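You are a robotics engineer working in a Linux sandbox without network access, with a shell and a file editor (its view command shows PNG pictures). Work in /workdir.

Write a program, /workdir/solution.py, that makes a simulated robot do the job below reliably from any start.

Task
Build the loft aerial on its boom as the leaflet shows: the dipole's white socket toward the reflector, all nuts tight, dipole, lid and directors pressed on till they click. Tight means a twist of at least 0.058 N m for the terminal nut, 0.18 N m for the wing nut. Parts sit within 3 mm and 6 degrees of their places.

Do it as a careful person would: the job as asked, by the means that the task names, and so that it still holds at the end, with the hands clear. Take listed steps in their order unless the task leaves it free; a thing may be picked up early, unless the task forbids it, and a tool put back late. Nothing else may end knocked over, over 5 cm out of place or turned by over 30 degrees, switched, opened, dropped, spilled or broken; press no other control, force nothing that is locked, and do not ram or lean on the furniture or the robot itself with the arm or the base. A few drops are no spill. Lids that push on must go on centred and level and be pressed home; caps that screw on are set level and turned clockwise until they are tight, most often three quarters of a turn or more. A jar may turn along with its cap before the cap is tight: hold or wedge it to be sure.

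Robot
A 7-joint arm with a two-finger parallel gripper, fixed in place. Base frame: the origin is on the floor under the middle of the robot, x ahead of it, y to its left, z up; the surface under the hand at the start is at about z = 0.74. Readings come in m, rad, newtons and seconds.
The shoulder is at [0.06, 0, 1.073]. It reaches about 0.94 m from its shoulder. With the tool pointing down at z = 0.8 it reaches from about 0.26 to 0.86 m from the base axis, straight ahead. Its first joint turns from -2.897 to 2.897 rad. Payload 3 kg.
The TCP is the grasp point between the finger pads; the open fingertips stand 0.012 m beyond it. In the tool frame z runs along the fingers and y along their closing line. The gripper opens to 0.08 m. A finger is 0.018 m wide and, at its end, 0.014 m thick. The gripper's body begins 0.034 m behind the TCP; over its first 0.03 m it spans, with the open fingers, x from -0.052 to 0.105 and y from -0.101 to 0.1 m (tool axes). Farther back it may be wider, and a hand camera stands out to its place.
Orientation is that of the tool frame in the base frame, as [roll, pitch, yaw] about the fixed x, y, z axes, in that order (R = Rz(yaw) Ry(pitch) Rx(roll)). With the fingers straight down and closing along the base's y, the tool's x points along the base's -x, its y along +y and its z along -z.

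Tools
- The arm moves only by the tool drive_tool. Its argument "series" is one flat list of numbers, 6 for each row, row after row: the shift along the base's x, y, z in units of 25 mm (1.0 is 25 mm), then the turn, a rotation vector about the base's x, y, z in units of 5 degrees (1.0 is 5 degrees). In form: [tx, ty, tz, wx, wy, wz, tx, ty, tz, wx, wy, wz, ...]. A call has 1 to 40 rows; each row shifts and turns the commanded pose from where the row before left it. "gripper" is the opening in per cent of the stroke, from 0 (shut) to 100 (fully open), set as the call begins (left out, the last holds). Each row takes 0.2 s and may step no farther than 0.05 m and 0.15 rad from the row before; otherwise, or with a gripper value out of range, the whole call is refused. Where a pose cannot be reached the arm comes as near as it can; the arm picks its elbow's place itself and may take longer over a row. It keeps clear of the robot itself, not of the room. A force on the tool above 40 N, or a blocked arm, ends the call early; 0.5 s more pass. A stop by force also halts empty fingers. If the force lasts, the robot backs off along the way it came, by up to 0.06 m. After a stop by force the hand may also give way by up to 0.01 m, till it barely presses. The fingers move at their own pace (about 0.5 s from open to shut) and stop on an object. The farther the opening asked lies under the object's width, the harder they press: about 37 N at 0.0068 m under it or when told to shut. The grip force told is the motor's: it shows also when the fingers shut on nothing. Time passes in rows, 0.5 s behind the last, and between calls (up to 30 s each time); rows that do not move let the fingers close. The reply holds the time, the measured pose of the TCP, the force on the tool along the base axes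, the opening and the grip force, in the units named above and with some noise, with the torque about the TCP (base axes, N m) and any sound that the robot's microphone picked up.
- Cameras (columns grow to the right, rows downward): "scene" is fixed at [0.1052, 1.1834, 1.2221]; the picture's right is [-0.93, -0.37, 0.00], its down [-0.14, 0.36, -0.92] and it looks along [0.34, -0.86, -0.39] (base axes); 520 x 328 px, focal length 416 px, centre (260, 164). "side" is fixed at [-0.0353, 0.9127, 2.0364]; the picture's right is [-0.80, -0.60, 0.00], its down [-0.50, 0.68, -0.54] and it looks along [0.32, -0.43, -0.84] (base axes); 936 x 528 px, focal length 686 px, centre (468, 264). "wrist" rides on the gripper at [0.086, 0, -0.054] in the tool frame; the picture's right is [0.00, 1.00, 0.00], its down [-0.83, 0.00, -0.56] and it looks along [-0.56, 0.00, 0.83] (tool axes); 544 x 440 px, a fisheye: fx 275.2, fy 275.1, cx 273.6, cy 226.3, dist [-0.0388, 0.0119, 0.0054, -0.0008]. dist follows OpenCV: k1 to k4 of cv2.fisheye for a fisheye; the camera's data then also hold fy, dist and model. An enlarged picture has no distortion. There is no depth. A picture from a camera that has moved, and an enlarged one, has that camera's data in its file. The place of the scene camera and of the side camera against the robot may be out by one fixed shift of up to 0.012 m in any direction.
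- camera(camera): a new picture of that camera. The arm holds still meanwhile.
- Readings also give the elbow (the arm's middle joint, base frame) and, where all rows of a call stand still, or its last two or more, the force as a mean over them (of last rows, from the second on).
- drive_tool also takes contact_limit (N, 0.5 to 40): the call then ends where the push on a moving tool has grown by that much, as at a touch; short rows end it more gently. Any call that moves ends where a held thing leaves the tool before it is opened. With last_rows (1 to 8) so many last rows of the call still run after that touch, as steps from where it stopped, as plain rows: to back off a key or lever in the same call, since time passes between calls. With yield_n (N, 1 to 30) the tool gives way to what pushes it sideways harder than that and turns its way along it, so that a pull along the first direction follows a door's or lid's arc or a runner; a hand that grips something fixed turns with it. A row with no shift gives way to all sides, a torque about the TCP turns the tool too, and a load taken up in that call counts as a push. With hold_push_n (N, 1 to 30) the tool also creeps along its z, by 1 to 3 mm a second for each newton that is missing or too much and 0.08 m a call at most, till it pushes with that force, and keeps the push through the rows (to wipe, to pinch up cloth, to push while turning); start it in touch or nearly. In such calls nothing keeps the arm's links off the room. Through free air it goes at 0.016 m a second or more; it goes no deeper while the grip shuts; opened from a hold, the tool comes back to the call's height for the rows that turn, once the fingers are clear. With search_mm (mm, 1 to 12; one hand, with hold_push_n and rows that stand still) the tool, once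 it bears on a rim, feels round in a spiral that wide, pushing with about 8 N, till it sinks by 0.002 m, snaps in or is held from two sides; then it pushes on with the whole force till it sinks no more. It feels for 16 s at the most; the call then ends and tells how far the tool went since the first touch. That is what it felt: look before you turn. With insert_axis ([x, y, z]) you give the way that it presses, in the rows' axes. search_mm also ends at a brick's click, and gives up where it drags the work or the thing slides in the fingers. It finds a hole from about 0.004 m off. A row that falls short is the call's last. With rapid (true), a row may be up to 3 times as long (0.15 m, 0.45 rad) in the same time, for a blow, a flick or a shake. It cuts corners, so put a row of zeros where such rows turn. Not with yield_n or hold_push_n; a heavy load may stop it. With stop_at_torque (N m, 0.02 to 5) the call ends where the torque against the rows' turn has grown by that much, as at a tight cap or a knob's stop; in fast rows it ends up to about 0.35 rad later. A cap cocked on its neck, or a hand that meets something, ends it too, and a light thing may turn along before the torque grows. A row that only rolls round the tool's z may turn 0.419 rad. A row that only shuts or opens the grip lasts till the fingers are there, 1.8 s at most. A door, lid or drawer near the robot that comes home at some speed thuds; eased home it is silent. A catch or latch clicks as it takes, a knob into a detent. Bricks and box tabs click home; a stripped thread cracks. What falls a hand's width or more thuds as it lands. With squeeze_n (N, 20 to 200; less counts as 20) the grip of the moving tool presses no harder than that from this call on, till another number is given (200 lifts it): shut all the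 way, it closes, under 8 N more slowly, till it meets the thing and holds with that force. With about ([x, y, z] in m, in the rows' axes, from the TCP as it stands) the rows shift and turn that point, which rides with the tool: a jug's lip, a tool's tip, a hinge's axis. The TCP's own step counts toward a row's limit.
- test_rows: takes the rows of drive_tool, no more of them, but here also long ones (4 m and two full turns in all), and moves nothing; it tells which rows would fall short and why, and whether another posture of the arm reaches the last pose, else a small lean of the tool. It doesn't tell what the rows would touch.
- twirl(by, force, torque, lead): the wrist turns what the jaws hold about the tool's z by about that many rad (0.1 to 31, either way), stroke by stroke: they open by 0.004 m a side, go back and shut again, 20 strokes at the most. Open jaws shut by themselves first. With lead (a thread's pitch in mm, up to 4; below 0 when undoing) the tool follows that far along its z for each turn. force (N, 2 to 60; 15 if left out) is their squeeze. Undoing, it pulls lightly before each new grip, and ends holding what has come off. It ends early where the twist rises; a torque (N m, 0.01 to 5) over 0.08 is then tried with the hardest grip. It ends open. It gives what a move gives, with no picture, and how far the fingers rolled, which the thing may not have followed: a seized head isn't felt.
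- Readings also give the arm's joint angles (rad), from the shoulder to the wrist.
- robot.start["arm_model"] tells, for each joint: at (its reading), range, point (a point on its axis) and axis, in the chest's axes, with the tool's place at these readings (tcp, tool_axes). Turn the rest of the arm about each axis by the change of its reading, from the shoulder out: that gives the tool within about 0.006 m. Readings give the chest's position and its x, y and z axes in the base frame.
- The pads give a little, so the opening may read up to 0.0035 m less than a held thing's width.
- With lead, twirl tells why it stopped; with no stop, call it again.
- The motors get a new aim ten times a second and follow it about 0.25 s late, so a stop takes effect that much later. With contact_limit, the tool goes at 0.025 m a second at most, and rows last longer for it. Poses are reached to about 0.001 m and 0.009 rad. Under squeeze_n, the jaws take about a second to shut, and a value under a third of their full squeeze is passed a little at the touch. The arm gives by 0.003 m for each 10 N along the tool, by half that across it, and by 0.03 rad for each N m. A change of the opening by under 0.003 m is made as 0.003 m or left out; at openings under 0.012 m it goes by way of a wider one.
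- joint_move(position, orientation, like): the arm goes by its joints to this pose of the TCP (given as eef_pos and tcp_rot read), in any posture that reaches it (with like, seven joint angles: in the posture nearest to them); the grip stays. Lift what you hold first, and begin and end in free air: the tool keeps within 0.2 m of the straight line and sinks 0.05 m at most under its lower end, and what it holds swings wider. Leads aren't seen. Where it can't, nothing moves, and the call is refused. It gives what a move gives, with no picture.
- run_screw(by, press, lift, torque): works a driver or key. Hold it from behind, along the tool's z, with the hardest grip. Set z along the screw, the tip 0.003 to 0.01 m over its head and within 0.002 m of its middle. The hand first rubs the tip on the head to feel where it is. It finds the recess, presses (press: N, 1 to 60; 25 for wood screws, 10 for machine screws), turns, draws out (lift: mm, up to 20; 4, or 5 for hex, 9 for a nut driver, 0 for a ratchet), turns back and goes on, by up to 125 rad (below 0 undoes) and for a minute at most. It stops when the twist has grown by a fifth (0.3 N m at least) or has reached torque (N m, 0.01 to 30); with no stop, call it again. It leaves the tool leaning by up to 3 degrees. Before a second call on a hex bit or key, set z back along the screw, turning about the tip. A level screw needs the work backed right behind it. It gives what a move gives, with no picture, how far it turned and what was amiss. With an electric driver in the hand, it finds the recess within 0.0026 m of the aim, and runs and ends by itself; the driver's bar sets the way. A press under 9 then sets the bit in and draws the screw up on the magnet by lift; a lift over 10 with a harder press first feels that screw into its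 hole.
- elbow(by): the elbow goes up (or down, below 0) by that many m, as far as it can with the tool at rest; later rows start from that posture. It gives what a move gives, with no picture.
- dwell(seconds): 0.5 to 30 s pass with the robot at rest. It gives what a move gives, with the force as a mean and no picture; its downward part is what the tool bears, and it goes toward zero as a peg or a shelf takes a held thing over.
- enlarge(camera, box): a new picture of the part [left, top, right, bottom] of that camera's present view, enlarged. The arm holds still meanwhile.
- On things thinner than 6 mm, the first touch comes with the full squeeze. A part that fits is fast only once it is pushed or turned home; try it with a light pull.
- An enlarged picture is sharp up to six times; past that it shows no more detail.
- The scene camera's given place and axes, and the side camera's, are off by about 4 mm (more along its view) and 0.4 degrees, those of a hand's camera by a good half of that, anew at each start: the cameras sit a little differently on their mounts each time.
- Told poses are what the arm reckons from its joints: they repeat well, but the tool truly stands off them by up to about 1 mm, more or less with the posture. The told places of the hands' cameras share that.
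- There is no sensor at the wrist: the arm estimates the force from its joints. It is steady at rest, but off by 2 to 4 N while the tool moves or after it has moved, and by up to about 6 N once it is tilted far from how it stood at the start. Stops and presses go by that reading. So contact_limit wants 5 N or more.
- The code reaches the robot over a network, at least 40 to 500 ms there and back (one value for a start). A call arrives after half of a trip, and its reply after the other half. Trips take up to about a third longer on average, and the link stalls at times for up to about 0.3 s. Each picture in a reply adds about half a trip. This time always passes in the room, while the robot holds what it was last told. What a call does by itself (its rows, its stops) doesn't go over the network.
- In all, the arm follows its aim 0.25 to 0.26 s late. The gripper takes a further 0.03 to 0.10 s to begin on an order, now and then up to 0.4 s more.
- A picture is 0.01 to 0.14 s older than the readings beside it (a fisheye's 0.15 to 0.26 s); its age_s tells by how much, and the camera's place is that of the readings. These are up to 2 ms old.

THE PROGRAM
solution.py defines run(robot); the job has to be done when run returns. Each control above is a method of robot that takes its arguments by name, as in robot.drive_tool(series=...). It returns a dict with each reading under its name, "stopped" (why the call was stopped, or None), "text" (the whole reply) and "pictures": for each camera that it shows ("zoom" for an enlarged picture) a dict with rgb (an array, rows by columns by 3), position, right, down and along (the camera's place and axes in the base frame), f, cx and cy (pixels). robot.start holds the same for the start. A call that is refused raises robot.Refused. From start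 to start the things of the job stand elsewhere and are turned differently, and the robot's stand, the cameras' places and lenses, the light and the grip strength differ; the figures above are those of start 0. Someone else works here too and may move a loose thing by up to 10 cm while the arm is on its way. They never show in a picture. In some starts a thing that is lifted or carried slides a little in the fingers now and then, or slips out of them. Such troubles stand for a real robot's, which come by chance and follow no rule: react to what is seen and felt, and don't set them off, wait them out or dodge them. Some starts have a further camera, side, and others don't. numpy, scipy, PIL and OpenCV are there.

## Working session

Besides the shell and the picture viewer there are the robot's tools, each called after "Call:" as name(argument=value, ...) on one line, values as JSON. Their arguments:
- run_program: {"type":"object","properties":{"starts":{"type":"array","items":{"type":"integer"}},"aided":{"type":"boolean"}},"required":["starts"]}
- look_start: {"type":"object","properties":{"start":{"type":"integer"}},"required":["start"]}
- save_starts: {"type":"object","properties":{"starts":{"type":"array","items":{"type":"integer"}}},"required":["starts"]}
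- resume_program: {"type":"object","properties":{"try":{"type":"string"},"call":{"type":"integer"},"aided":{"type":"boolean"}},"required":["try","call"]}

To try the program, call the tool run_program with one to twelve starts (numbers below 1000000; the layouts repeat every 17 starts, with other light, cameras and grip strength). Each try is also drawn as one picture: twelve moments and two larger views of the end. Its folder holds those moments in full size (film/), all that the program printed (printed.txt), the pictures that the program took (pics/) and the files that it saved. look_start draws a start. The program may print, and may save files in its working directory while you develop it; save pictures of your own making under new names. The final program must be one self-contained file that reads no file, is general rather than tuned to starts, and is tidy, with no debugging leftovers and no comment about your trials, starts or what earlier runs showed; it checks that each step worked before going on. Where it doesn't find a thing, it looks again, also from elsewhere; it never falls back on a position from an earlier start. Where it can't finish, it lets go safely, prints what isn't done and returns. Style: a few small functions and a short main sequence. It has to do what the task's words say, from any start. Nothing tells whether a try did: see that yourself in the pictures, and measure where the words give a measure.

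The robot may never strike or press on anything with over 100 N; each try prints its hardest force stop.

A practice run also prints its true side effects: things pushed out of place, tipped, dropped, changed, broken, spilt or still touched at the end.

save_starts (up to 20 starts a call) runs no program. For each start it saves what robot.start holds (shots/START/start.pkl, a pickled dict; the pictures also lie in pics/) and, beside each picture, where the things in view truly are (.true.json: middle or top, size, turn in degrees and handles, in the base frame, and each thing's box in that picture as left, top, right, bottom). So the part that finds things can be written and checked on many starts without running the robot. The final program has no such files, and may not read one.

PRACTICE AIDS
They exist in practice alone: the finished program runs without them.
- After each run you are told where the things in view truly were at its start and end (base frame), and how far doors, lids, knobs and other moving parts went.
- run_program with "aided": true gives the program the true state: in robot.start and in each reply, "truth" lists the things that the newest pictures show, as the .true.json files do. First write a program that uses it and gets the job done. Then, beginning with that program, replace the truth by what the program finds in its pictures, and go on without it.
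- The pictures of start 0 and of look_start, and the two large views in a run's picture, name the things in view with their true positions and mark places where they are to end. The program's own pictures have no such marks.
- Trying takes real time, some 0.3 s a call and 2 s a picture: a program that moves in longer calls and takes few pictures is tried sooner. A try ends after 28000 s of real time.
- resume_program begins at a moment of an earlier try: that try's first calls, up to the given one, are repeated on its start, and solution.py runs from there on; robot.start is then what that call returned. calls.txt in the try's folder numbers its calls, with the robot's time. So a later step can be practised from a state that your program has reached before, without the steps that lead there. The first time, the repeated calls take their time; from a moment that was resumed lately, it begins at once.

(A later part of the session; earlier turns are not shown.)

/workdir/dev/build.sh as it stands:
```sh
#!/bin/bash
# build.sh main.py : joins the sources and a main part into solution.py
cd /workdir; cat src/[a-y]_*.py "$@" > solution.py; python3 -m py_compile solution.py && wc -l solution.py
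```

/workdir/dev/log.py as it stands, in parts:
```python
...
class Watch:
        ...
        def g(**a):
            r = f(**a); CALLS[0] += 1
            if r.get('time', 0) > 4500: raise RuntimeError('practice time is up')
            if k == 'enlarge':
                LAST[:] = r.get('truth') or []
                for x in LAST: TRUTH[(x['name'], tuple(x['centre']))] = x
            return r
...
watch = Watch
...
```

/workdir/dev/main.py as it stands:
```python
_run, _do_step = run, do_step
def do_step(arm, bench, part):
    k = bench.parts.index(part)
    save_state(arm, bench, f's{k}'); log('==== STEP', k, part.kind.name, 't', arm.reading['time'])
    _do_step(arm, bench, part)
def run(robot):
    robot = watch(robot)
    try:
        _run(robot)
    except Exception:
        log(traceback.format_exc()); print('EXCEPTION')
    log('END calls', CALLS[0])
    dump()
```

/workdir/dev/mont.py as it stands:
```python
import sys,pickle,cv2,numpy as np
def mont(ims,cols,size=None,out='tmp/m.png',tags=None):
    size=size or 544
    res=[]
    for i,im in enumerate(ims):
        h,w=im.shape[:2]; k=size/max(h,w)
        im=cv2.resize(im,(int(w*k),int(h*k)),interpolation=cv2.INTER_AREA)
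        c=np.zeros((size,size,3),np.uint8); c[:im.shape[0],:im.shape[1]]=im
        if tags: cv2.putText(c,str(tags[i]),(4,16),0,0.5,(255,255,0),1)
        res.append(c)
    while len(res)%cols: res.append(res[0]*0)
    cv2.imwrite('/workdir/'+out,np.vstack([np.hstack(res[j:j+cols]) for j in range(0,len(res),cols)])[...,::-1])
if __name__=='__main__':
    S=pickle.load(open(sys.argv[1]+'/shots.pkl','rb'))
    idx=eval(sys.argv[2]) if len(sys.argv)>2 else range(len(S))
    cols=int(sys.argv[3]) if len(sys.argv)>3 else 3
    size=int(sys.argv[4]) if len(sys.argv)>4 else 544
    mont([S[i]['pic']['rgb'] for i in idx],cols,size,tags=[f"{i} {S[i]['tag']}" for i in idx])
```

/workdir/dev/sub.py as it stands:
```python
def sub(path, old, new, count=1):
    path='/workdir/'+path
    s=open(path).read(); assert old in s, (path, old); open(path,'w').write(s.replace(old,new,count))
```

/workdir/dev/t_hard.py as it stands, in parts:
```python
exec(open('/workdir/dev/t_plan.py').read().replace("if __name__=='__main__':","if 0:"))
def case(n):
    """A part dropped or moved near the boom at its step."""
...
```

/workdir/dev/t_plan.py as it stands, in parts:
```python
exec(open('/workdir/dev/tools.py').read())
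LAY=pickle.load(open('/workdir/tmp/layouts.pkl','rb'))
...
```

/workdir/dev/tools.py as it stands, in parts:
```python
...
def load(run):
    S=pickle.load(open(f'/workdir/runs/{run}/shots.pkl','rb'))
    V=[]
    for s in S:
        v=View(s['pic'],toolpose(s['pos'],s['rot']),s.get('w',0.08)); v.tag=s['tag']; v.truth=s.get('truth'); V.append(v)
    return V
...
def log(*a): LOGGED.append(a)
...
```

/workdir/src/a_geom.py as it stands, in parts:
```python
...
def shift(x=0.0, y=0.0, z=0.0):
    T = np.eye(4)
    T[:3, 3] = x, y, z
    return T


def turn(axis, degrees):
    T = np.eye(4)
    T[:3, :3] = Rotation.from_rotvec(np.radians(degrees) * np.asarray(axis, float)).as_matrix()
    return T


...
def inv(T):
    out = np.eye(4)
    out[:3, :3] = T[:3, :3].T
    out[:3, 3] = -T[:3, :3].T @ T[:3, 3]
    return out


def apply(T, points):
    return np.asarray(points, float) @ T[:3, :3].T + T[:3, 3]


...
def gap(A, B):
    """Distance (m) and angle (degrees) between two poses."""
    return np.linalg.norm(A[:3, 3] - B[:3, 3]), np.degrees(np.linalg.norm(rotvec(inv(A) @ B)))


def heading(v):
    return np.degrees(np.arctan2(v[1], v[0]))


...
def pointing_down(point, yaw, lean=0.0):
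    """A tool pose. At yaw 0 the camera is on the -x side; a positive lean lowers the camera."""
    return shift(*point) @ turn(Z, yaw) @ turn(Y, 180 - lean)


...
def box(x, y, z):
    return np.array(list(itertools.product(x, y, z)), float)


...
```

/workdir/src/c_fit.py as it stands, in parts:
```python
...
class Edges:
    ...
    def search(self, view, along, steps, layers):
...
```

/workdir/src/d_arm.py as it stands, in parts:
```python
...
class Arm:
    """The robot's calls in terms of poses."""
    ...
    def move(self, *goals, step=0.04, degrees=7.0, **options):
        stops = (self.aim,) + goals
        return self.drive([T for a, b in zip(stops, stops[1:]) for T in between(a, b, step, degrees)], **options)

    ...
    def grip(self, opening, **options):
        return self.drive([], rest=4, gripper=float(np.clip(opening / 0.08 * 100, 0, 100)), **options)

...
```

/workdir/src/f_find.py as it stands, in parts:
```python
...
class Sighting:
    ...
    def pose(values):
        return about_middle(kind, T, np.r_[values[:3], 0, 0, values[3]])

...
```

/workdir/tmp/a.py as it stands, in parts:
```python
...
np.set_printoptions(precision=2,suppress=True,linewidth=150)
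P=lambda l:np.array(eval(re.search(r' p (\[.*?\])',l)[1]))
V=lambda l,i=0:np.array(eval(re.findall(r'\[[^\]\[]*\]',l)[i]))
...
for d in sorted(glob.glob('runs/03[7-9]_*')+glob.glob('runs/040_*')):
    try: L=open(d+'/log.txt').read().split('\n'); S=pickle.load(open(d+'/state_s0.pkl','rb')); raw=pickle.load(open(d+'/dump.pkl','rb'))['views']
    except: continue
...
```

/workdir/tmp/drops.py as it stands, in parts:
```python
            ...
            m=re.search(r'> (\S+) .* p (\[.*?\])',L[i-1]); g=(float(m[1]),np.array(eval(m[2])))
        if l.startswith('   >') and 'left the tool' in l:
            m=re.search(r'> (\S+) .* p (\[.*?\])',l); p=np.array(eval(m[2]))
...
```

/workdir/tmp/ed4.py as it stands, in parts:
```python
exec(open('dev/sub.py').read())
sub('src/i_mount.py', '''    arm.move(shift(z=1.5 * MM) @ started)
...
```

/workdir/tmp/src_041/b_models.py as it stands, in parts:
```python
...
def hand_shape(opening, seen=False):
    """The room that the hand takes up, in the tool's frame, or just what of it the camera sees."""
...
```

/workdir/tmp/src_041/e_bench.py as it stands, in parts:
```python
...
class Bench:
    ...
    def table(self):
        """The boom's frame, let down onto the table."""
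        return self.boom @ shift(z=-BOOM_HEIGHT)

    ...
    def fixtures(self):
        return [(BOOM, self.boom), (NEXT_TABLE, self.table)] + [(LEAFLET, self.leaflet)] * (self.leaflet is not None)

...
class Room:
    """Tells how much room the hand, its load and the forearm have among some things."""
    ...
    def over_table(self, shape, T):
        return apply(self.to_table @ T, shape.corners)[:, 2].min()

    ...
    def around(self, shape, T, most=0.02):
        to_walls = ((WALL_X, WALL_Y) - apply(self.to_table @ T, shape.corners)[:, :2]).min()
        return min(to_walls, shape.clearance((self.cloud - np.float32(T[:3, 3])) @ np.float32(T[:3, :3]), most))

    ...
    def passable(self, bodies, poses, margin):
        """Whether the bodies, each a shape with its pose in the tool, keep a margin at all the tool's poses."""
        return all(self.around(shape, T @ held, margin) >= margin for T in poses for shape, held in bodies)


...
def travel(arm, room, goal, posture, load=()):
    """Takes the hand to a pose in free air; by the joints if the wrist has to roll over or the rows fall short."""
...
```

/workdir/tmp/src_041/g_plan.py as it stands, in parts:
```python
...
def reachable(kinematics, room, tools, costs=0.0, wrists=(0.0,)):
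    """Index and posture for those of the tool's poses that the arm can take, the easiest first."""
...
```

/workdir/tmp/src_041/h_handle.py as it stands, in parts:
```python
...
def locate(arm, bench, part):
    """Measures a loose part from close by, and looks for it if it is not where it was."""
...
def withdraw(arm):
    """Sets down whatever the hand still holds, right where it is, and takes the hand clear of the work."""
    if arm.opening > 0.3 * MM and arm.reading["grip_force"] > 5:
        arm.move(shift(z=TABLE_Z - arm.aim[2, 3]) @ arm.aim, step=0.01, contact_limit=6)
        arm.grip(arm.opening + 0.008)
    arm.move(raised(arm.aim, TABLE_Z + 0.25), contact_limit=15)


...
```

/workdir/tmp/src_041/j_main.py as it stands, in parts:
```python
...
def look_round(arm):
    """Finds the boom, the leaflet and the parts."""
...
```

```bash
cd /workdir && cat > dev/t_drops.py <<'EOF'
exec(open('/workdir/dev/tools.py').read())
import re
n=0;takes=0
for d in sorted(glob.glob('runs/03[3-9]_*')+glob.glob('runs/04[06]_*')):
    try: L=open(d+'/log.txt').read().split('\n'); S=pickle.load(open(d+'/state_s0.pkl','rb'))
    except Exception: continue
    n+=1; cur=None
    for i,l in enumerate(L):
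        if l.startswith(('MOUNT','PREP')): cur=l[:26]
        if l.startswith('gripped'): takes+=1; g=L[i-1]
        if 'left the tool' in l and l.startswith('   >'):
            p=eval(re.search(r" p (\[.*?\])",l)[1]); p0=eval(re.search(r" p (\[.*?\])",g)[1])
            print(d[5:],cur,'at',apply(inv(S['boom']),p).round(3),'from grip %.3f m, %.1f s'%(np.linalg.norm(np.subtract(p,p0)),float(l.split()[1])-float(g.split()[1])))
print(n,'runs',takes,'takes')
EOF
python3 dev/t_drops.py
```

```text
033_start208 MOUNT wing nut hold 0 marg at [ 0.    -0.     0.024] from grip 0.198 m, 193.0 s
033_start208 PREP blue director hold 2  at [ 0.464  0.157 -0.002] from grip 0.080 m, 6.9 s
033_start209 PREP wing nut hold 1 twist at [-0.182 -0.139  0.072] from grip 0.136 m, 3.8 s
033_start209 PREP terminal nut hold 6 t at [-0.184 -0.182 -0.02 ] from grip 0.065 m, 5.9 s
033_start211 MOUNT matching board hold  at [ 0.247 -0.08   0.015] from grip 0.099 m, 6.1 s
033_start211 PREP blue director hold 2  at [ 0.527 -0.082 -0.002] from grip 0.074 m, 5.2 s
033_start211 PREP blue director hold 2  at [ 0.581 -0.048  0.04 ] from grip 0.095 m, 8.8 s
034_start224 PREP reflector hold 1 twis at [-0.305  0.142  0.1  ] from grip 0.144 m, 4.3 s
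034_start225 PREP wing nut hold 1 twist at [ 0.111 -0.134  0.001] from grip 0.165 m, 18.0 s
034_start225 PREP yellow director hold  at [ 0.643 -0.148 -0.028] from grip 0.093 m, 9.4 s
034_start225 PREP yellow director hold  at [ 0.582  0.077 -0.046] from grip 0.155 m, 20.9 s
034_start225 PREP yellow director hold  at [ 0.6   -0.051  0.006] from grip 0.073 m, 16.0 s
034_start225 MOUNT yellow director hold at [0.41  0.049 0.049] from grip 0.211 m, 6.7 s
034_start225 MOUNT yellow director hold at [0.482 0.077 0.048] from grip 0.152 m, 5.6 s
034_start226 PREP wing nut hold 4 twist at [ 0.058 -0.131 -0.002] from grip 0.081 m, 4.6 s
034_start226 PREP matching board hold 0 at [ 0.715  0.025 -0.052] from grip 0.564 m, 12.3 s
034_start226 MOUNT yellow director hold at [ 0.562 -0.123  0.053] from grip 0.123 m, 4.7 s
034_start230 PREP blue director hold 2  at [ 0.494 -0.115  0.049] from grip 0.110 m, 16.5 s
034_start230 PREP blue director hold 2  at [ 0.617 -0.092  0.036] from grip 0.125 m, 5.0 s
034_start231 PREP dipole hold 8 twist - at [-0.128 -0.075  0.053] from grip 0.116 m, 4.0 s
034_start232 PREP wing nut hold 1 twist at [-0.186  0.03   0.081] from grip 0.169 m, 7.0 s
034_start232 MOUNT terminal nut hold 4  at [-0.156 -0.072  0.105] from grip 0.165 m, 4.8 s
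034_start233 MOUNT wing nut hold 0 marg at [-0.002  0.004  0.023] from grip 0.294 m, 209.9 s
035_start235 PREP wing nut hold 4 twist at [ 0.535 -0.009  0.062] from grip 0.363 m, 15.7 s
036_start235 MOUNT dipole hold 0 margin at [-0.177 -0.087 -0.022] from grip 0.036 m, 2.7 s
036_start239 PREP reflector hold 0 twis at [-0.169  0.095  0.033] from grip 0.035 m, 2.5 s
036_start239 MOUNT wing nut hold 0 marg at [-0.    -0.002  0.021] from grip 0.222 m, 197.8 s
037_start242 PREP terminal nut hold 6 t at [ 0.171 -0.032  0.08 ] from grip 0.144 m, 3.5 s
037_start242 MOUNT lid hold 0 margin 0. at [0.371 0.121 0.099] from grip 0.189 m, 5.7 s
037_start245 MOUNT wing nut hold 0 marg at [-0.002  0.002  0.021] from grip 0.226 m, 195.3 s
037_start246 MOUNT red director hold 1  at [ 0.14  -0.001  0.1  ] from grip 0.516 m, 8.9 s
037_start246 MOUNT yellow director hold at [0.249 0.003 0.05 ] from grip 0.343 m, 6.4 s
037_start247 PREP terminal nut hold 6 t at [ 0.394 -0.177 -0.045] from grip 0.019 m, 1.9 s
037_start247 PREP terminal nut hold 6 t at [ 0.729  0.09  -0.045] from grip 0.429 m, 11.6 s
037_start247 MOUNT wing nut hold 0 marg at [-0.    -0.     0.021] from grip 0.259 m, 203.6 s
037_start247 MOUNT terminal nut hold 0  at [0.325 0.134 0.101] from grip 0.443 m, 8.7 s
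037_start249 MOUNT wing nut hold 0 marg at [-0.001  0.     0.021] from grip 0.203 m, 206.9 s
037_start251 PREP red director hold 28  at [-0.035 -0.146  0.091] from grip 0.355 m, 6.6 s
037_start252 MOUNT matching board hold  at [ 0.26  -0.099 -0.03 ] from grip 0.090 m, 4.6 s
039_start258 MOUNT blue director hold 1 at [ 0.408 -0.01   0.056] from grip 0.180 m, 5.4 s
039_start258 MOUNT blue director hold 0 at [0.492 0.048 0.051] from grip 0.129 m, 6.4 s
039_start259 MOUNT wing nut hold 0 marg at [-0.001  0.001  0.022] from grip 0.485 m, 191.5 s
039_start259 PREP terminal nut hold 6 t at [0.49  0.126 0.062] from grip 0.126 m, 4.4 s
039_start259 MOUNT lid hold 0 margin 0. at [0.252 0.091 0.099] from grip 0.258 m, 7.0 s
039_start259 MOUNT red director hold 1  at [0.24  0.009 0.1  ] from grip 0.455 m, 6.9 s
039_start265 MOUNT reflector hold 0 mar at [-0.229  0.008  0.032] from grip 0.035 m, 2.1 s
039_start265 MOUNT yellow director hold at [ 0.672 -0.097 -0.014] from grip 0.032 m, 1.9 s
039_start265 PREP blue director hold 2  at [ 0.501 -0.116  0.039] from grip 0.110 m, 11.5 s
039_start266 MOUNT wing nut hold 0 marg at [ 0.001 -0.001  0.021] from grip 0.207 m, 212.4 s
039_start267 MOUNT wing nut hold 0 marg at [-0.001 -0.001  0.021] from grip 0.258 m, 186.6 s
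039_start271 MOUNT terminal nut hold 0  at [0.398 0.195 0.101] from grip 0.336 m, 6.0 s
039_start271 MOUNT blue director hold 1 at [-0.143 -0.114 -0.02 ] from grip 0.026 m, 1.7 s
039_start271 PREP blue director hold 5  at [0.431 0.175 0.051] from grip 0.151 m, 4.6 s
039_start272 MOUNT matching board hold  at [ 0.485  0.101 -0.001] from grip 0.072 m, 5.1 s
039_start272 MOUNT red director hold 1  at [0.205 0.017 0.099] from grip 0.256 m, 6.2 s
039_start272 PREP yellow director hold  at [0.589 0.006 0.037] from grip 0.141 m, 8.8 s
040_start281 MOUNT wing nut hold 0 marg at [-0.001 -0.001  0.021] from grip 0.246 m, 201.3 s
040_start281 MOUNT wing nut hold 0 marg at [-0.002 -0.001  0.021] from grip 0.246 m, 204.7 s
040_start281 MOUNT terminal nut hold 0  at [0.722 0.131 0.1  ] from grip 0.156 m, 4.6 s
040_start281 MOUNT red director hold 1  at [0.599 0.066 0.101] from grip 0.158 m, 4.8 s
040_start285 PREP dipole hold rough twi at [-0.107 -0.119 -0.057] from grip 0.006 m, 1.3 s
040_start285 PREP dipole hold rough twi at [-0.131 -0.124 -0.043] from grip 0.035 m, 2.7 s
046_start282 PREP wing nut hold rough t at [ 0.227 -0.047 -0.055] from grip 0.007 m, 1.3 s
046_start289 PREP wing nut hold 1 twist at [-0.181  0.007  0.048] from grip 0.112 m, 9.6 s
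046_start289 PREP wing nut hold 1 twist at [-0.194 -0.012 -0.005] from grip 0.078 m, 8.2 s
76 runs 1916 takes
```

```bash
cd /workdir && cat > dev/p_drag.py <<'EOF'
def run(robot):
    robot = watch(robot)
    arm = Arm(robot); bench = look_round(arm)
    for k, lean in ((6, 0), (6, -45), (1, 0), (1, -45), (4, -45), (3, -45), (7, -45), (9, 0), (2, -45)):
        part = bench.parts[k]
        try:
            locate(arm, bench, part)
            room = bench.room(part); arm.grip(0); hand = hand_shape(0)
            cloud = apply(part.pose, part.shape.cloud)
            spot = apply(part.pose, (0, 0.04, 0.0108)) if k in (7, 9) else part.middle
            near = cloud[np.linalg.norm((cloud - spot)[:, :2], axis=1) < 0.006]
            top = np.r_[spot[:2], near[:, 2].max()]
            done = False
            tools = [pointing_down(top, yaw, lean) @ shift(0.009 * np.sign(-lean), 0, -0.012) for yaw in range(0, 360, 30)]
            for i, posture in reachable(arm.kinematics, room, tools):
                tool = tools[i]
                for a in range(0, 360, 45):
                    d = 0.04 * turn(Z, a + heading(tool[:3, 1]) + 90)[:3, 0]
                    if room.passable([(hand, np.eye(4)), (part.shape, inv(tool) @ part.pose)], [shift(*(d * s)) @ tool for s in (0, 0.5, 1)] + [shift(z=0.04) @ tool], 0.004):
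                        done = True; break
                if done: break
            if not done: print('no way', k); continue
            travel(arm, bench.room(), shift(z=0.04) @ tool, posture)
            arm.move(shift(z=0.008) @ tool, contact_limit=8)
            arm.move(shift(z=-0.006) @ tool, step=0.001, contact_limit=5)
            touched = (arm.tool - tool)[2, 3]; f0 = arm.reading['contact_force']
            ok = arm.move(shift(*d) @ arm.aim, step=0.005, contact_limit=15); f1 = arm.reading['contact_force']
            arm.move(shift(z=0.04) @ arm.aim)
            before = part.pose; part.pose = shift(*d) @ part.pose; part.tumbled = True
            locate(arm, bench, part)
            print(part.kind.name, 'lean', lean, 'dir', a, 'touch', round(touched * 1000, 1), f0, f1, ok, 'asked', (d * 1000).round(), 'moved', ((part.middle - apply(before, part.kind.middle)) * 1000).round(), 'turn', round(gap(before, part.pose)[1]), 'up', before[2, 2].round(2), part.pose[2, 2].round(2))
        except Trouble as t:
            print('trouble', k, t)
    withdraw(arm)
EOF
bash dev/build.sh dev/log.py dev/p_drag.py
```

```text
2129 solution.py
```

Call:
run_program(starts=[289], aided=true)

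```text
start 289: the program ran to its end; ended at 388 s after 200 calls; force stops 0; side effects: none; picture: runs/047_start289/film.png
truly, at the start (base frame, m): matching board middle [0.544, 0.032, 0.747], turned -45.0 degrees; reflector screen middle [0.462, 0.713, 0.785], turned -107.0 degrees; long director middle [0.391, -0.052, 0.75], turned -16.0 degrees; long director middle [0.733, 0.018, 0.75], turned -90.0 degrees; medium director middle [0.249, -0.042, 0.75], turned 173.0 degrees; medium director middle [0.459, -0.124, 0.754], turned 1.0 degrees; short director middle [0.302, -0.142, 0.754], turned -3.0 degrees; short director middle [0.607, -0.085, 0.754], turned -7.0 degrees; short director middle [0.317, 0.117, 0.75], turned 36.0 degrees; folded dipole middle [0.399, 0.481, 0.758], turned -28.0 degrees; terminal nut middle [0.5, 0.134, 0.747], turned 5.0 degrees; terminal nut middle [0.459, 0.262, 0.747], turned 123.0 degrees; junction lid middle [0.312, 0.272, 0.755], turned -29.0 degrees; wing nut middle [0.534, 0.407, 0.747], turned -113.0 degrees
truly, at the end (base frame, m): matching board middle [0.543, 0.033, 0.747], turned -45.0 degrees; reflector screen middle [0.462, 0.713, 0.785], turned -107.0 degrees; long director middle [0.391, -0.052, 0.75], turned -16.0 degrees; long director middle [0.732, 0.018, 0.75], turned -91.0 degrees; medium director middle [0.249, -0.042, 0.75], turned 173.0 degrees; medium director middle [0.46, -0.131, 0.754], turned 2.0 degrees; short director middle [0.302, -0.142, 0.754], turned -3.0 degrees; short director middle [0.607, -0.085, 0.754], turned -7.0 degrees; short director middle [0.317, 0.117, 0.75], turned 36.0 degrees; folded dipole middle [0.399, 0.481, 0.758], turned -28.0 degrees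; terminal nut middle [0.5, 0.134, 0.747], turned 5.0 degrees; terminal nut middle [0.459, 0.262, 0.747], turned 123.0 degrees; junction lid middle [0.239, 0.296, 0.755], turned -27.0 degrees; wing nut middle [0.533, 0.405, 0.747], turned -113.0 degrees; aerial leaflet middle [0.687, 0.34, 0.873], turned -95.0 degrees
lid lean 0 dir 0 touch -5.6 [0.0, 1.0, 3.0] [0.5, -0.1, 0.3] True asked [-35.  20.   0.] moved [-70.  23.   0.] turn 3 up 1.0 1.0
lid lean -45 dir 0 touch -0.2 [0.6, 0.8, 4.1] [2.2, -0.2, 1.4] True asked [-40.   0.   0.] moved [-3. -0.  0.] turn 1 up 1.0 1.0
wing nut lean 0 dir 90 touch 0.2 [-0.6, 1.3, 2.1] [0.2, 2.1, 0.5] True asked [ -0. -40.   0.] moved [-1. -2.  1.] turn 22 up 0.0 -0.29
no way 1
no way 4
matching board lean -45 dir 0 touch -0.3 [-2.3, 0.4, 2.8] [-2.4, -0.6, 1.2] True asked [ 0. 40.  0.] moved [-0.  1.  0.] turn 0 up 1.0 1.0
red director lean -45 dir 0 touch -1.6 [-1.7, 1.7, 4.5] [-2.6, 0.2, 1.4] True asked [ 0. 40.  0.] moved [-0. -1.  0.] turn 2 up 0.0 0.0
yellow director lean 0 dir 45 touch -5.3 [-0.2, 1.7, 1.9] [-1.1, -0.6, 0.0] True asked [-10.  39.   0.] moved [ 1. -6.  0.] turn 2 up 1.0 1.0
no way 2
```

```bash
cd /workdir && python3 - <<'EOF'
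exec(open('dev/sub.py').read())
sub('dev/p_drag.py', "arm.move(shift(z=-0.006) @ tool, step=0.001, contact_limit=5)\n", "arm.move(shift(z=-0.010) @ tool, step=0.001, contact_limit=5)\n            arm.move(shift(z=-0.002) @ arm.aim, rest=2)\n")
sub('dev/p_drag.py', "contact_limit=15); f1", "contact_limit=25); f1")
sub('dev/p_drag.py', "((6, 0), (6, -45), (1, 0), (1, -45), (4, -45), (3, -45), (7, -45), (9, 0), (2, -45))", "((6, -45), (6, 0), (1, -45), (1, 0), (4, -45), (5, -45), (5, 0), (3, -45), (3, 0), (7, -45), (9, 0), (10, -45), (2, -45))")
EOF
bash dev/build.sh dev/log.py dev/p_drag.py
```

```text
2130 solution.py
```

Call:
run_program(starts=[282], aided=true)

```text
start 282: the program ran to its end; ended at 442 s after 243 calls; force stops 1, the hardest at 40 N; side effects: none; picture: runs/048_start282/film.png
truly, at the start (base frame, m): matching board middle [0.398, 0.57, 0.747], turned -17.0 degrees; reflector screen middle [-0.06, 0.82, 0.785], turned 115.0 degrees; long director middle [0.505, 0.169, 0.754], turned 25.0 degrees; long director middle [0.753, 0.383, 0.75], turned 149.0 degrees; medium director middle [0.452, 0.026, 0.75], turned -123.0 degrees; medium director middle [0.499, 0.282, 0.754], turned 46.0 degrees; short director middle [0.45, 0.464, 0.75], turned -40.0 degrees; short director middle [0.592, 0.265, 0.754], turned 43.0 degrees; short director middle [0.278, 0.253, 0.75], turned 102.0 degrees; folded dipole middle [0.052, 0.691, 0.758], turned 122.0 degrees; terminal nut middle [0.332, 0.145, 0.747], turned 129.0 degrees; terminal nut middle [0.291, 0.39, 0.747], turned 115.0 degrees; junction lid middle [0.266, 0.604, 0.755], turned 129.0 degrees; wing nut middle [0.248, 0.438, 0.747], turned 111.0 degrees
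truly, at the end (base frame, m): matching board middle [0.376, 0.571, 0.747], turned -16.0 degrees; reflector screen middle [-0.06, 0.82, 0.785], turned 115.0 degrees; long director middle [0.505, 0.169, 0.754], turned 25.0 degrees; long director middle [0.76, 0.392, 0.75], turned 143.0 degrees; medium director middle [0.427, 0.011, 0.75], turned -125.0 degrees; medium director middle [0.507, 0.263, 0.754], turned 42.0 degrees; short director middle [0.45, 0.464, 0.75], turned -40.0 degrees; short director middle [0.592, 0.265, 0.754], turned 43.0 degrees; short director middle [0.278, 0.253, 0.75], turned 102.0 degrees; folded dipole middle [0.052, 0.691, 0.758], turned 122.0 degrees; terminal nut middle [0.332, 0.145, 0.747], turned 129.0 degrees; terminal nut middle [0.291, 0.39, 0.747], turned 115.0 degrees; junction lid middle [0.28, 0.547, 0.755], turned 131.0 degrees; wing nut middle [0.21, 0.443, 0.746], turned 55.0 degrees; splitter middle [-0.211, 0.932, 0.75], turned -47.0 degrees; capacitor carton middle [-0.263, 0.885, 0.755], turned -42.0 degrees
lid lean -45 dir 135 touch -0.6 [-1.6, -2.4, 5.7] [-3.2, 1.1, 7.5] True asked [ 28. -28.   0.] moved [ 23. -25.   0.] turn 0 up 1.0 1.0
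lid lean 0 dir 45 touch -0.2 [-0.6, 2.2, 3.1] [0.2, 1.6, 5.9] True asked [-10. -39.   0.] moved [ -8. -33.   0.] turn 2 up 1.0 1.0
wing nut lean -45 dir 135 touch -4.4 [0.4, 3.0, 4.4] [-0.9, 0.7, 0.5] True asked [-39.  10.   0.] moved [-41.   4.  -1.] turn 126 up 0.0 -0.52
no way 1
terminal nut lean -45 dir 0 touch -1.4 [-1.9, -1.2, 8.8] [0.4, -0.7, 1.1] True asked [-40.   0.   0.] moved [ 1. -1.  0.] turn 0 up 0.0 0.0
no way 5
no way 5
no way 3
matching board lean 0 dir 0 touch -0.4 [-1.0, -0.5, 3.8] [-1.0, 1.4, 0.8] True asked [-40.   0.   0.] moved [-20.   1.   0.] turn 0 up 1.0 1.0
red director lean -45 dir 0 touch -2.7 [-1.1, 0.2, 4.5] [-0.2, 1.2, 2.3] False asked [ 0. 40.  0.] moved [ 8. 10.  0.] turn 6 up 0.0 0.0
yellow director lean 0 dir 90 touch -1.4 [-1.9, 1.1, 3.3] [0.1, 0.6, 1.7] True asked [ -0. -40.   0.] moved [  8. -18.   0.] turn 3 up 1.0 1.0
yellow director lean -45 dir 0 touch -0.2 [-1.9, 0.4, 6.9] [-0.2, 1.0, 7.7] True asked [-35. -20.   0.] moved [-25. -15.   0.] turn 0 up 0.0 0.0
no way 2
```

```bash
cd /workdir && grep -n -B7 -A3 -iE "force on the tool (passed|above|was)|40 N|blocked|above" runs/048_start282/log.txt | cut -c1-330 | head -40; grep -n "stopped" runs/048_start282/log.txt | cut -c1-260 | tail -14
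```

```text
237-   > 331.8 drive_tool {'series': 4, 'gripper': 0.0} p [0.6985, 0.3803, 0.9186] F [0.0, 1.5, 0.6] Tz -0.04 w 0.0 27.7  
238-   > 340.5 drive_tool {'series': 40} p [0.7071, 0.3506, 0.8402] F [1.0, 1.0, -0.1] Tz 0.37 w 0.0 27.0  
239-   > 346.9 drive_tool {'series': 29} p [0.7256, 0.35, 0.8101] F [-1.0, 1.0, 1.1] Tz 0.08 w 0.0 26.7  
240-   > 347.8 drive_tool {'series': 1} p [0.7246, 0.3515, 0.8088] F [-1.0, 0.4, 1.2] Tz 0.24 w 0.0 27.8  
241-   > 349.7 drive_tool {'series': 1, 'contact_limit': 8} p [0.7237, 0.3517, 0.7774] F [-0.3, 1.0, 1.2] Tz 0.31 w 0.0 26.9  
242-   > 353.5 drive_tool {'series': 19, 'contact_limit': 5} p [0.7237, 0.3512, 0.7667] F [-0.4, 0.2, 1.7] Tz 0.23 w 0.0 27.4 stopped in row 16: the force on the tool changed by as much as was asked; the commanded pose now lies on the row's line, as far along as the tool got ["stopped in row 16: the force on the tool changed by 
243-   > 354.8 drive_tool {'series': 3} p [0.7238, 0.3512, 0.7665] F [-1.1, 0.2, 4.5] Tz 0.23 w 0.0 27.0  
244:   > 356.6 drive_tool {'series': 8, 'contact_limit': 25} p [0.7249, 0.3717, 0.7673] F [-0.2, 1.2, 2.3] Tz 0.28 w 0.0 0.0 stopped in row 6: the force on the tool passed its limit at 40 N (the readings are from after the stop); the commanded pose is now the measured one ['stops so far: 1, the hardest at 40 N', 'stopped in row 
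245:   > 357.6 drive_tool {'series': 2} p [0.7253, 0.3717, 0.8068] F [0.8, 2.3, 1.2] Tz 0.19 w 0.0 0.1  ['stops so far: 1, the hardest at 40 N']
246:   > 364.1 drive_tool {'series': 29} p [0.7147, 0.3944, 0.9205] F [0.3, 1.1, 0.7] Tz 0.04 w 0.0 0.1  ['stops so far: 1, the hardest at 40 N']
247:   > 365.0 drive_tool {'series': 1} p [0.7148, 0.3943, 0.9206] F [0.2, 0.9, 0.7] Tz 0.04 w 0.0 0.0  ['stops so far: 1, the hardest at 40 N']
248-   hyp [('red', 90, -57, 11.3, 0.54, 0.77, 4.6)]
249-locate 35 red director as red director True q 0.5438 sight 0.9982 edges 0.774 moved 31.5071 up 0.0 [true d [0.5, 0.3, 0.3] tilt 90 yaw 143.0 vs 143.5]
250:   > 369.3 drive_tool {'series': 9} p [0.5404, 0.3193, 0.913] F [0.0, 0.6, 0.7] Tz 0.03 w 0.0 0.1  ['stops so far: 1, the hardest at 40 N']
251:   > 370.1 drive_tool {'series': 1} p [0.5409, 0.3194, 0.9129] F [0.1, 0.9, 0.6] Tz 0.02 w 0.0 0.1  ['stops so far: 1, the hardest at 40 N']
252-   hyp [('yel', 0, 0, 12.8, 0.83, 0.94, 4.7)]
253-locate 36 yellow director as yellow director True q 0.8298 sight 0.9981 edges 0.9398 moved 0.6265 up 1.0 [true d [0.3, 0.2, 0.8] tilt 0 yaw 46.0 vs 45.8]
254:   > 374.2 drive_tool {'series': 4, 'gripper': 0.0} p [0.5409, 0.3195, 0.9129] F [0.1, 0.9, 0.6] Tz 0.02 w 0.0 0.1  ['stops so far: 1, the hardest at 40 N']
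255:   > 377.7 drive_tool {'series': 14} p [0.4704, 0.3101, 0.8188] F [-1.0, 0.5, 0.2] Tz 0.19 w 0.0 0.0  ['stops so far: 1, the hardest at 40 N']
256:   > 378.6 drive_tool {'series': 1} p [0.4706, 0.31, 0.8188] F [-1.0, 0.7, 0.2] Tz 0.19 w 0.0 0.0  ['stops so far: 1, the hardest at 40 N']
257:   > 380.5 drive_tool {'series': 1, 'contact_limit': 8} p [0.4711, 0.3099, 0.7867] F [-0.2, 0.5, -0.9] Tz 0.23 w 0.0 0.0  ['stops so far: 1, the hardest at 40 N']
258:   > 383.6 drive_tool {'series': 19, 'contact_limit': 5} p [0.4706, 0.3101, 0.7785] F [0.1, 0.6, 0.9] Tz 0.18 w 0.0 0.0 stopped in row 13: the force on the tool changed by as much as was asked; the commanded pose now lies on the row's line, as far along as the tool got ['stops so far: 1, the hardest at 40 N', "stopped in row
259:   > 384.9 drive_tool {'series': 3} p [0.4701, 0.3106, 0.7778] F [-1.9, 1.1, 3.3] Tz 0.14 w 0.0 0.1  ['stops so far: 1, the hardest at 40 N']
260:   > 387.1 drive_tool {'series': 8, 'contact_limit': 25} p [0.471, 0.2696, 0.7761] F [0.1, 0.6, 1.7] Tz 0.04 w 0.0 0.1  ['stops so far: 1, the hardest at 40 N']
261:   > 388.2 drive_tool {'series': 2} p [0.4709, 0.2697, 0.8162] F [0.0, 1.0, 0.0] Tz -0.03 w 0.0 0.0  ['stops so far: 1, the hardest at 40 N']
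262:   > 391.0 drive_tool {'series': 10} p [0.5104, 0.2542, 0.9217] F [-0.4, 1.0, 1.1] Tz -0.09 w 0.0 0.0  ['stops so far: 1, the hardest at 40 N']
263:   > 391.8 drive_tool {'series': 1} p [0.5105, 0.2542, 0.9214] F [-0.7, 0.9, 1.0] Tz -0.11 w 0.0 0.1  ['stops so far: 1, the hardest at 40 N']
264-   hyp [('yel', 0, 0, 13.7, 0.83, 0.93, 6.0)]
265-locate 37 yellow director as yellow director True q 0.8293 sight 0.9983 edges 0.932 moved 23.2424 up 1.0 [true d [0.4, 1.0, 0.8] tilt 0 yaw 42.0 vs 42.4]
266:   > 397.0 drive_tool {'series': 7} p [0.5049, 0.047, 0.9081] F [0.1, 0.9, 0.3] Tz 0.07 w 0.0 0.1  ['stops so far: 1, the hardest at 40 N']
267:   > 398.5 joint_move {} p [0.5051, 0.047, 0.9084] F [0.4, 0.3, 0.5] Tz 0.18 w 0.0 0.0  ['stops so far: 1, the hardest at 40 N']
268:   > 399.3 drive_tool {'series': 1} p [0.5043, 0.0482, 0.908] F [0.8, 0.1, 1.0] Tz 0.14 w 0.0 0.1  ['stops so far: 1, the hardest at 40 N']
269-   hyp [('yel', 0, 0, 8.3, 0.54, 0.62, 0.9), ('yel', 90, -57, 10.8, 0.74, 0.93, 5.8)]
270-locate 38 yellow director as yellow director True q 0.7408 sight 0.998 edges 0.935 moved 0.5968 up 0.0 [true d [1.1, 0.2, 0.3] tilt 90 yaw -123.0 vs -122.9]
271:   > 403.5 drive_tool {'series': 4, 'gripper': 0.0} p [0.5043, 0.0481, 0.9079] F [0.7, 0.3, 1.0] Tz 0.14 w 0.0 0.1  ['stops so far: 1, the hardest at 40 N']
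272:   > 405.6 drive_tool {'series': 7} p [0.4547, 0.0277, 0.8148] F [-0.9, 1.0, 0.3] Tz 0.27 w 0.0 0.0  ['stops so far: 1, the hardest at 40 N']
273:   > 406.4 drive_tool {'series': 1} p [0.4542, 0.0277, 0.8151] F [-1.0, 0.7, 0.5] Tz 0.21 w 0.0 0.1  ['stops so far: 1, the hardest at 40 N']
274:   > 408.3 drive_tool {'series': 1, 'contact_limit': 8} p [0.4546, 0.0278, 0.7826] F [0.2, 0.6, 0.3] Tz 0.32 w 0.0 0.1  ['stops so far: 1, the hardest at 40 N']
275:   > 411.4 drive_tool {'series': 19, 'contact_limit': 5} p [0.4549, 0.0283, 0.775] F [-0.4, 0.6, 1.6] Tz 0.26 w 0.0 0.1 stopped in row 12: the force on the tool changed by as much as was asked; the commanded pose now lies on the row's line, as far along as the tool got ['stops so far: 1, the hardest at 40 N', "stopped in row
276:   > 412.6 drive_tool {'series': 3} p [0.4549, 0.0283, 0.7749] F [-1.9, 0.4, 6.9] Tz 0.26 w 0.0 0.0  ['stops so far: 1, the hardest at 40 N']
82:   > 99.7 drive_tool {'series': 19, 'contact_limit': 5} p [0.2689, 0.6044, 0.7848] F [-0.9, -1.3, 1.9] Tz 0.28 w 0.0 27.1 stopped in row 12: the force on the tool changed by as much as was asked; the commanded pose now lies on the row's line, as far along a
98:   > 125.9 drive_tool {'series': 19, 'contact_limit': 5} p [0.2897, 0.5801, 0.7824] F [-0.8, 1.0, 0.5] Tz 0.23 w 0.0 27.2 stopped in row 14: the force on the tool changed by as much as was asked; the commanded pose now lies on the row's line, as far along a
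118:   > 170.5 drive_tool {'series': 19, 'contact_limit': 5} p [0.2486, 0.4373, 0.7649] F [-1.2, 2.2, 0.7] Tz 0.09 w 0.0 27.5 stopped in row 18: the force on the tool changed by as much as was asked; the commanded pose now lies on the row's line, as far along 
144:   > 213.4 drive_tool {'series': 19, 'contact_limit': 5} p [0.3346, 0.1456, 0.7683] F [-0.4, -0.9, 2.7] Tz 0.19 w 0.0 27.3 stopped in row 13: the force on the tool changed by as much as was asked; the commanded pose now lies on the row's line, as far along
225:   > 311.2 drive_tool {'series': 19, 'contact_limit': 5} p [0.3973, 0.5713, 0.7659] F [-0.7, 0.3, 0.5] Tz 0.16 w 0.0 27.3 stopped in row 14: the force on the tool changed by as much as was asked; the commanded pose now lies on the row's line, as far along 
242:   > 353.5 drive_tool {'series': 19, 'contact_limit': 5} p [0.7237, 0.3512, 0.7667] F [-0.4, 0.2, 1.7] Tz 0.23 w 0.0 27.4 stopped in row 16: the force on the tool changed by as much as was asked; the commanded pose now lies on the row's line, as far along 
244:   > 356.6 drive_tool {'series': 8, 'contact_limit': 25} p [0.7249, 0.3717, 0.7673] F [-0.2, 1.2, 2.3] Tz 0.28 w 0.0 0.0 stopped in row 6: the force on the tool passed its limit at 40 N (the readings are from after the stop); the commanded pose is now the 
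258:   > 383.6 drive_tool {'series': 19, 'contact_limit': 5} p [0.4706, 0.3101, 0.7785] F [0.1, 0.6, 0.9] Tz 0.18 w 0.0 0.0 stopped in row 13: the force on the tool changed by as much as was asked; the commanded pose now lies on the row's line, as far along as
275:   > 411.4 drive_tool {'series': 19, 'contact_limit': 5} p [0.4549, 0.0283, 0.775] F [-0.4, 0.6, 1.6] Tz 0.26 w 0.0 0.1 stopped in row 12: the force on the tool changed by as much as was asked; the commanded pose now lies on the row's line, as far along as
```

```bash
cd /workdir && cat tmp/hard[01].txt | grep -E "FAIL|other" | awk '{print $1}' | sort -n | tr '\n' ',' > tmp/hardlist.txt; cat > dev/t_drag.py <<'EOF'
exec(open('/workdir/dev/t_hard.py').read().replace("if __name__=='__main__':","if 0:"))
HARD=eval('['+open('/workdir/tmp/hardlist.txt').read()+']')
def touches(room, part, ROLLS, LEANS):
    hand=hand_shape(0); cloud=apply(part.pose, np.vstack([part.shape.cloud]))
    cloud=cloud[np.argsort(-cloud[:,2])]
    tops=cloud[np.unique((cloud[:,:2]/0.012).round(),axis=0,return_index=True)[1]]
    tops=tops[::len(tops)//16+1]
    out=[]
    for yaw,lean,roll in itertools.product(heading(room.table[:3,0])+np.arange(0,360,15),LEANS,ROLLS):
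        R=pointing_down((0,0,0),yaw,lean)@turn(X,roll)
        tip=apply(R,box((-0.009,0.009),(-0.014,0.014),(0.0075,))); tip=tip[tip[:,2]<tip[:,2].min()+0.002].mean(0)
        for top in tops:
            T=shift(*(top-tip))@R
            if room.over_table(hand,T)>-0.003 and room.around(hand,T,0.003)>=0.002: out.append((yaw,lean,roll,top,T))
    return out
if __name__=='__main__':
  for n in HARD[int(sys.argv[1])::2]:
    b,kin,p=case(n); t=time.time()
    room=Room(b.table,b.fixtures()+[(o.shape,o.pose) for o in b.parts if o.mounted]); c=room.cloud; room.cloud=c[np.linalg.norm(c-p.middle,axis=1)<0.3]
    A=touches(room,p,(0,-12,12,-24,24),(0,-20,-35,-50,20,34))
    reach=lambda A: sum(1 for _ in reachable(kin,room,[a[4] for a in A[::len(A)//200+1]],0,(0,-2.3,2.3)))
    A0=[a for a in A if a[2]==0]
    print(n,p.kind.name,apply(inv(b.table),p.middle)[:2].round(3),'up %.2f'%p.pose[2,2],'level',len(A0),reach(A0),'all',len(A),reach(A),round(time.time()-t),flush=True)
EOF
(OMP_NUM_THREADS=1 timeout 550 python3 dev/t_drag.py 0 > tmp/d0.txt 2>&1 & OMP_NUM_THREADS=1 timeout 550 python3 dev/t_drag.py 1 > tmp/d1.txt 2>&1; wait); cat tmp/d[01].txt | sort -k2
```

```text
    ~~~~^^^^^^^^^^^^^^^^^^^^^^^^^^^^^^^^^^^^^^^^^^^^^^^^^^^^^^^^^^^^^^^^^^^^^^^^^^^^^^^^^^^
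    ~~~~^^^^^^^^^^^^^^^^^^^^^^^^^^^^^^^^^^^^^^^^^^^^^^^^^^^^^^^^^^^^^^^^^^^^^^^^^^^^^^^^^^^
  File "/workdir/dev/t_drag.py", line 1, in <module>
  File "/workdir/dev/t_drag.py", line 1, in <module>
  File "<string>", line 1, in <module>
  File "<string>", line 1, in <module>
  File "<string>", line 38, in <module>
  File "<string>", line 38, in <module>
TypeError: 'int' object is not iterable
TypeError: 'int' object is not iterable
Traceback (most recent call last):
Traceback (most recent call last):
```

```bash
cd /workdir && sed -i "1s/.*/__n=__name__; __name__='x'; exec(open('\/workdir\/dev\/t_hard.py').read()); __name__=__n/" dev/t_drag.py && (OMP_NUM_THREADS=1 timeout 550 python3 dev/t_drag.py 0 > tmp/d0.txt 2>&1 & OMP_NUM_THREADS=1 timeout 550 python3 dev/t_drag.py 1 > tmp/d1.txt 2>&1; wait); cat tmp/d[01].txt | sort -k2 | sed 's/ director//; s/terminal nut/tnut/; s/matching //'
```

```text
9 blue [0.238 0.03 ] up 1.00 level 0 0 all 0 0 5
118 blue [0.25 0.02] up 1.00 level 2 0 all 10 0 5
108 blue [0.257 0.037] up 1.00 level 14 11 all 65 58 5
28 blue [0.303 0.016] up 0.00 level 4 6 all 48 74 5
197 blue [0.306 0.038] up 0.00 level 14 16 all 81 95 6
223 blue [0.31  0.043] up 0.00 level 15 22 all 107 147 4
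91 dipole [ 0.11  -0.025] up 1.00 level 233 235 all 1557 389 2
12 dipole [ 0.126 -0.019] up -0.93 level 361 351 all 1985 376 2
185 dipole [ 0.14  -0.007] up 1.00 level 96 180 all 685 330 3
71 dipole [-0.015  0.001] up 1.00 level 23 42 all 114 222 3
30 dipole [0.014 0.076] up 1.00 level 290 9 all 1478 17 3
92 lid [ 0.125 -0.011] up 0.00 level 1 2 all 9 19 6
86 lid [ 0.131 -0.044] up 1.00 level 2 0 all 87 183 5
69 lid [ 0.148 -0.03 ] up 1.00 level 3 0 all 129 276 5
175 lid [ 0.167 -0.022] up 1.00 level 2 1 all 128 288 4
59 lid [ 0.215 -0.001] up 1.00 level 23 43 all 218 219 3
138 lid [-0.016 -0.059] up 1.00 level 0 0 all 0 0 5
225 lid [-0.033 -0.051] up 1.00 level 4 3 all 21 16 4
63 lid [-0.036 -0.005] up 1.00 level 20 50 all 100 238 5
7 lid [0.084 0.074] up 1.00 level 0 0 all 6 12 5
45 lid [0.089 0.046] up 1.00 level 1 0 all 7 12 6
231 lid [0.09  0.032] up 1.00 level 0 0 all 0 0 6
145 lid [0.108 0.053] up 0.00 level 16 34 all 111 228 7
16 lid [0.153 0.057] up 1.00 level 12 14 all 307 287 4
89 lid [0.155 0.016] up 1.00 level 1 2 all 29 61 5
6 lid [0.185 0.016] up 1.00 level 10 20 all 105 235 4
19 board [ 0.109 -0.034] up 1.00 level 0 0 all 0 0 1
70 board [ 0.143 -0.024] up 1.00 level 0 0 all 0 0 1
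60 board [ 0.202 -0.01 ] up 1.00 level 8 0 all 15 5 1
8 board [-0.015 -0.019] up 1.00 level 0 0 all 0 0 1
61 board [-0.045  0.036] up 1.00 level 3 0 all 3 0 1
22 board [0.036 0.08 ] up -1.00 level 0 0 all 0 0 5
67 board [0.054 0.079] up -0.60 level 3 2 all 11 12 3
143 board [0.07  0.088] up 1.00 level 0 0 all 0 0 1
78 board [0.083 0.04 ] up 1.00 level 0 0 all 0 0 1
35 board [0.161 0.04 ] up 1.00 level 5 0 all 7 0 1
90 board [0.164 0.036] up -0.60 level 0 0 all 39 84 3
105 red [ 0.136 -0.013] up 0.00 level 4 3 all 26 32 7
123 red [ 0.178 -0.017] up 1.00 level 37 59 all 284 262 5
15 red [0.124 0.022] up 1.00 level 0 0 all 0 0 7
166 red [0.162 0.016] up 1.00 level 0 0 all 1 2 7
213 red [0.174 0.005] up 1.00 level 32 50 all 264 239 7
84 red [0.182 0.057] up 0.00 level 25 25 all 209 137 7
39 tnut [ 0.019 -0.064] up 0.00 level 0 0 all 0 0 3
99 tnut [ 0.038 -0.058] up 0.00 level 0 0 all 0 0 2
161 tnut [ 0.061 -0.064] up 1.00 level 0 0 all 0 0 2
193 tnut [ 0.087 -0.026] up 0.00 level 0 0 all 0 0 2
189 tnut [ 0.173 -0.029] up 1.00 level 0 0 all 0 0 2
1 tnut [-0.011  0.05 ] up 1.00 level 0 0 all 0 0 2
165 tnut [0.026 0.068] up 0.00 level 0 0 all 0 0 3
221 tnut [0.05  0.055] up 1.00 level 0 0 all 0 0 2
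237 tnut [0.057 0.076] up -1.00 level 0 0 all 0 0 3
177 tnut [0.073 0.048] up 1.00 level 0 0 all 0 0 3
68 tnut [0.081 0.073] up 1.00 level 0 0 all 0 0 2
38 tnut [0.09  0.015] up 0.00 level 0 0 all 0 0 3
130 tnut [0.095 0.003] up -1.00 level 0 0 all 0 0 2
73 tnut [0.101 0.019] up 1.00 level 0 0 all 0 0 2
211 tnut [0.106 0.033] up -1.00 level 0 0 all 0 0 2
81 tnut [0.115 0.068] up 0.00 level 1 0 all 10 0 2
169 tnut [0.154 0.014] up 1.00 level 0 0 all 0 0 2
235 tnut [0.196 0.008] up 1.00 level 0 0 all 2 4 1
112 wing nut [ 0.015 -0.052] up 0.00 level 0 0 all 3 0 2
25 wing nut [ 0.067 -0.014] up 1.00 level 0 0 all 3 1 1
132 wing nut [-0.012  0.062] up 1.00 level 1 0 all 2 0 1
36 wing nut [-0.017  0.062] up 0.00 level 0 0 all 0 0 1
164 wing nut [-0.031  0.115] up 0.00 level 1 1 all 5 5 1
127 wing nut [-0.034 -0.094] up 0.00 level 0 0 all 0 0 1
88 wing nut [-0.036  0.083] up 0.00 level 0 0 all 0 0 1
11 wing nut [-0.036 -0.016] up 0.00 level 0 0 all 0 0 2
167 wing nut [-0.038  0.048] up 0.00 level 0 0 all 0 0 1
3 wing nut [-0.04  -0.025] up 1.00 level 0 0 all 0 0 1
111 wing nut [-0.046  0.009] up 0.00 level 0 0 all 0 0 2
162 wing nut [-0.09   0.006] up 0.00 level 65 123 all 346 316 1
171 wing nut [0.018 0.078] up 0.00 level 11 13 all 51 77 1
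149 wing nut [0.059 0.052] up 0.00 level 8 0 all 155 4 2
173 wing nut [0.069 0.012] up 0.00 level 0 0 all 10 19 2
14 yellow [ 0.085 -0.019] up 1.00 level 0 0 all 0 0 10
181 yellow [ 0.094 -0.009] up 0.00 level 0 0 all 0 0 13
21 yellow [ 0.164 -0.012] up 0.00 level 2 0 all 16 9 10
104 yellow [ 0.27  -0.016] up 1.00 level 0 0 all 0 0 4
122 yellow [ 0.278 -0.036] up 1.00 level 47 67 all 310 243 3
203 yellow [0.097 0.039] up 0.00 level 0 0 all 0 0 8
77 yellow [0.127 0.036] up 0.00 level 0 0 all 4 2 10
50 yellow [0.143 0.092] up 0.00 level 6 4 all 41 26 8
124 yellow [0.157 0.045] up 0.00 level 1 2 all 12 16 9
146 yellow [0.205 0.037] up -1.00 level 0 0 all 4 4 6
```

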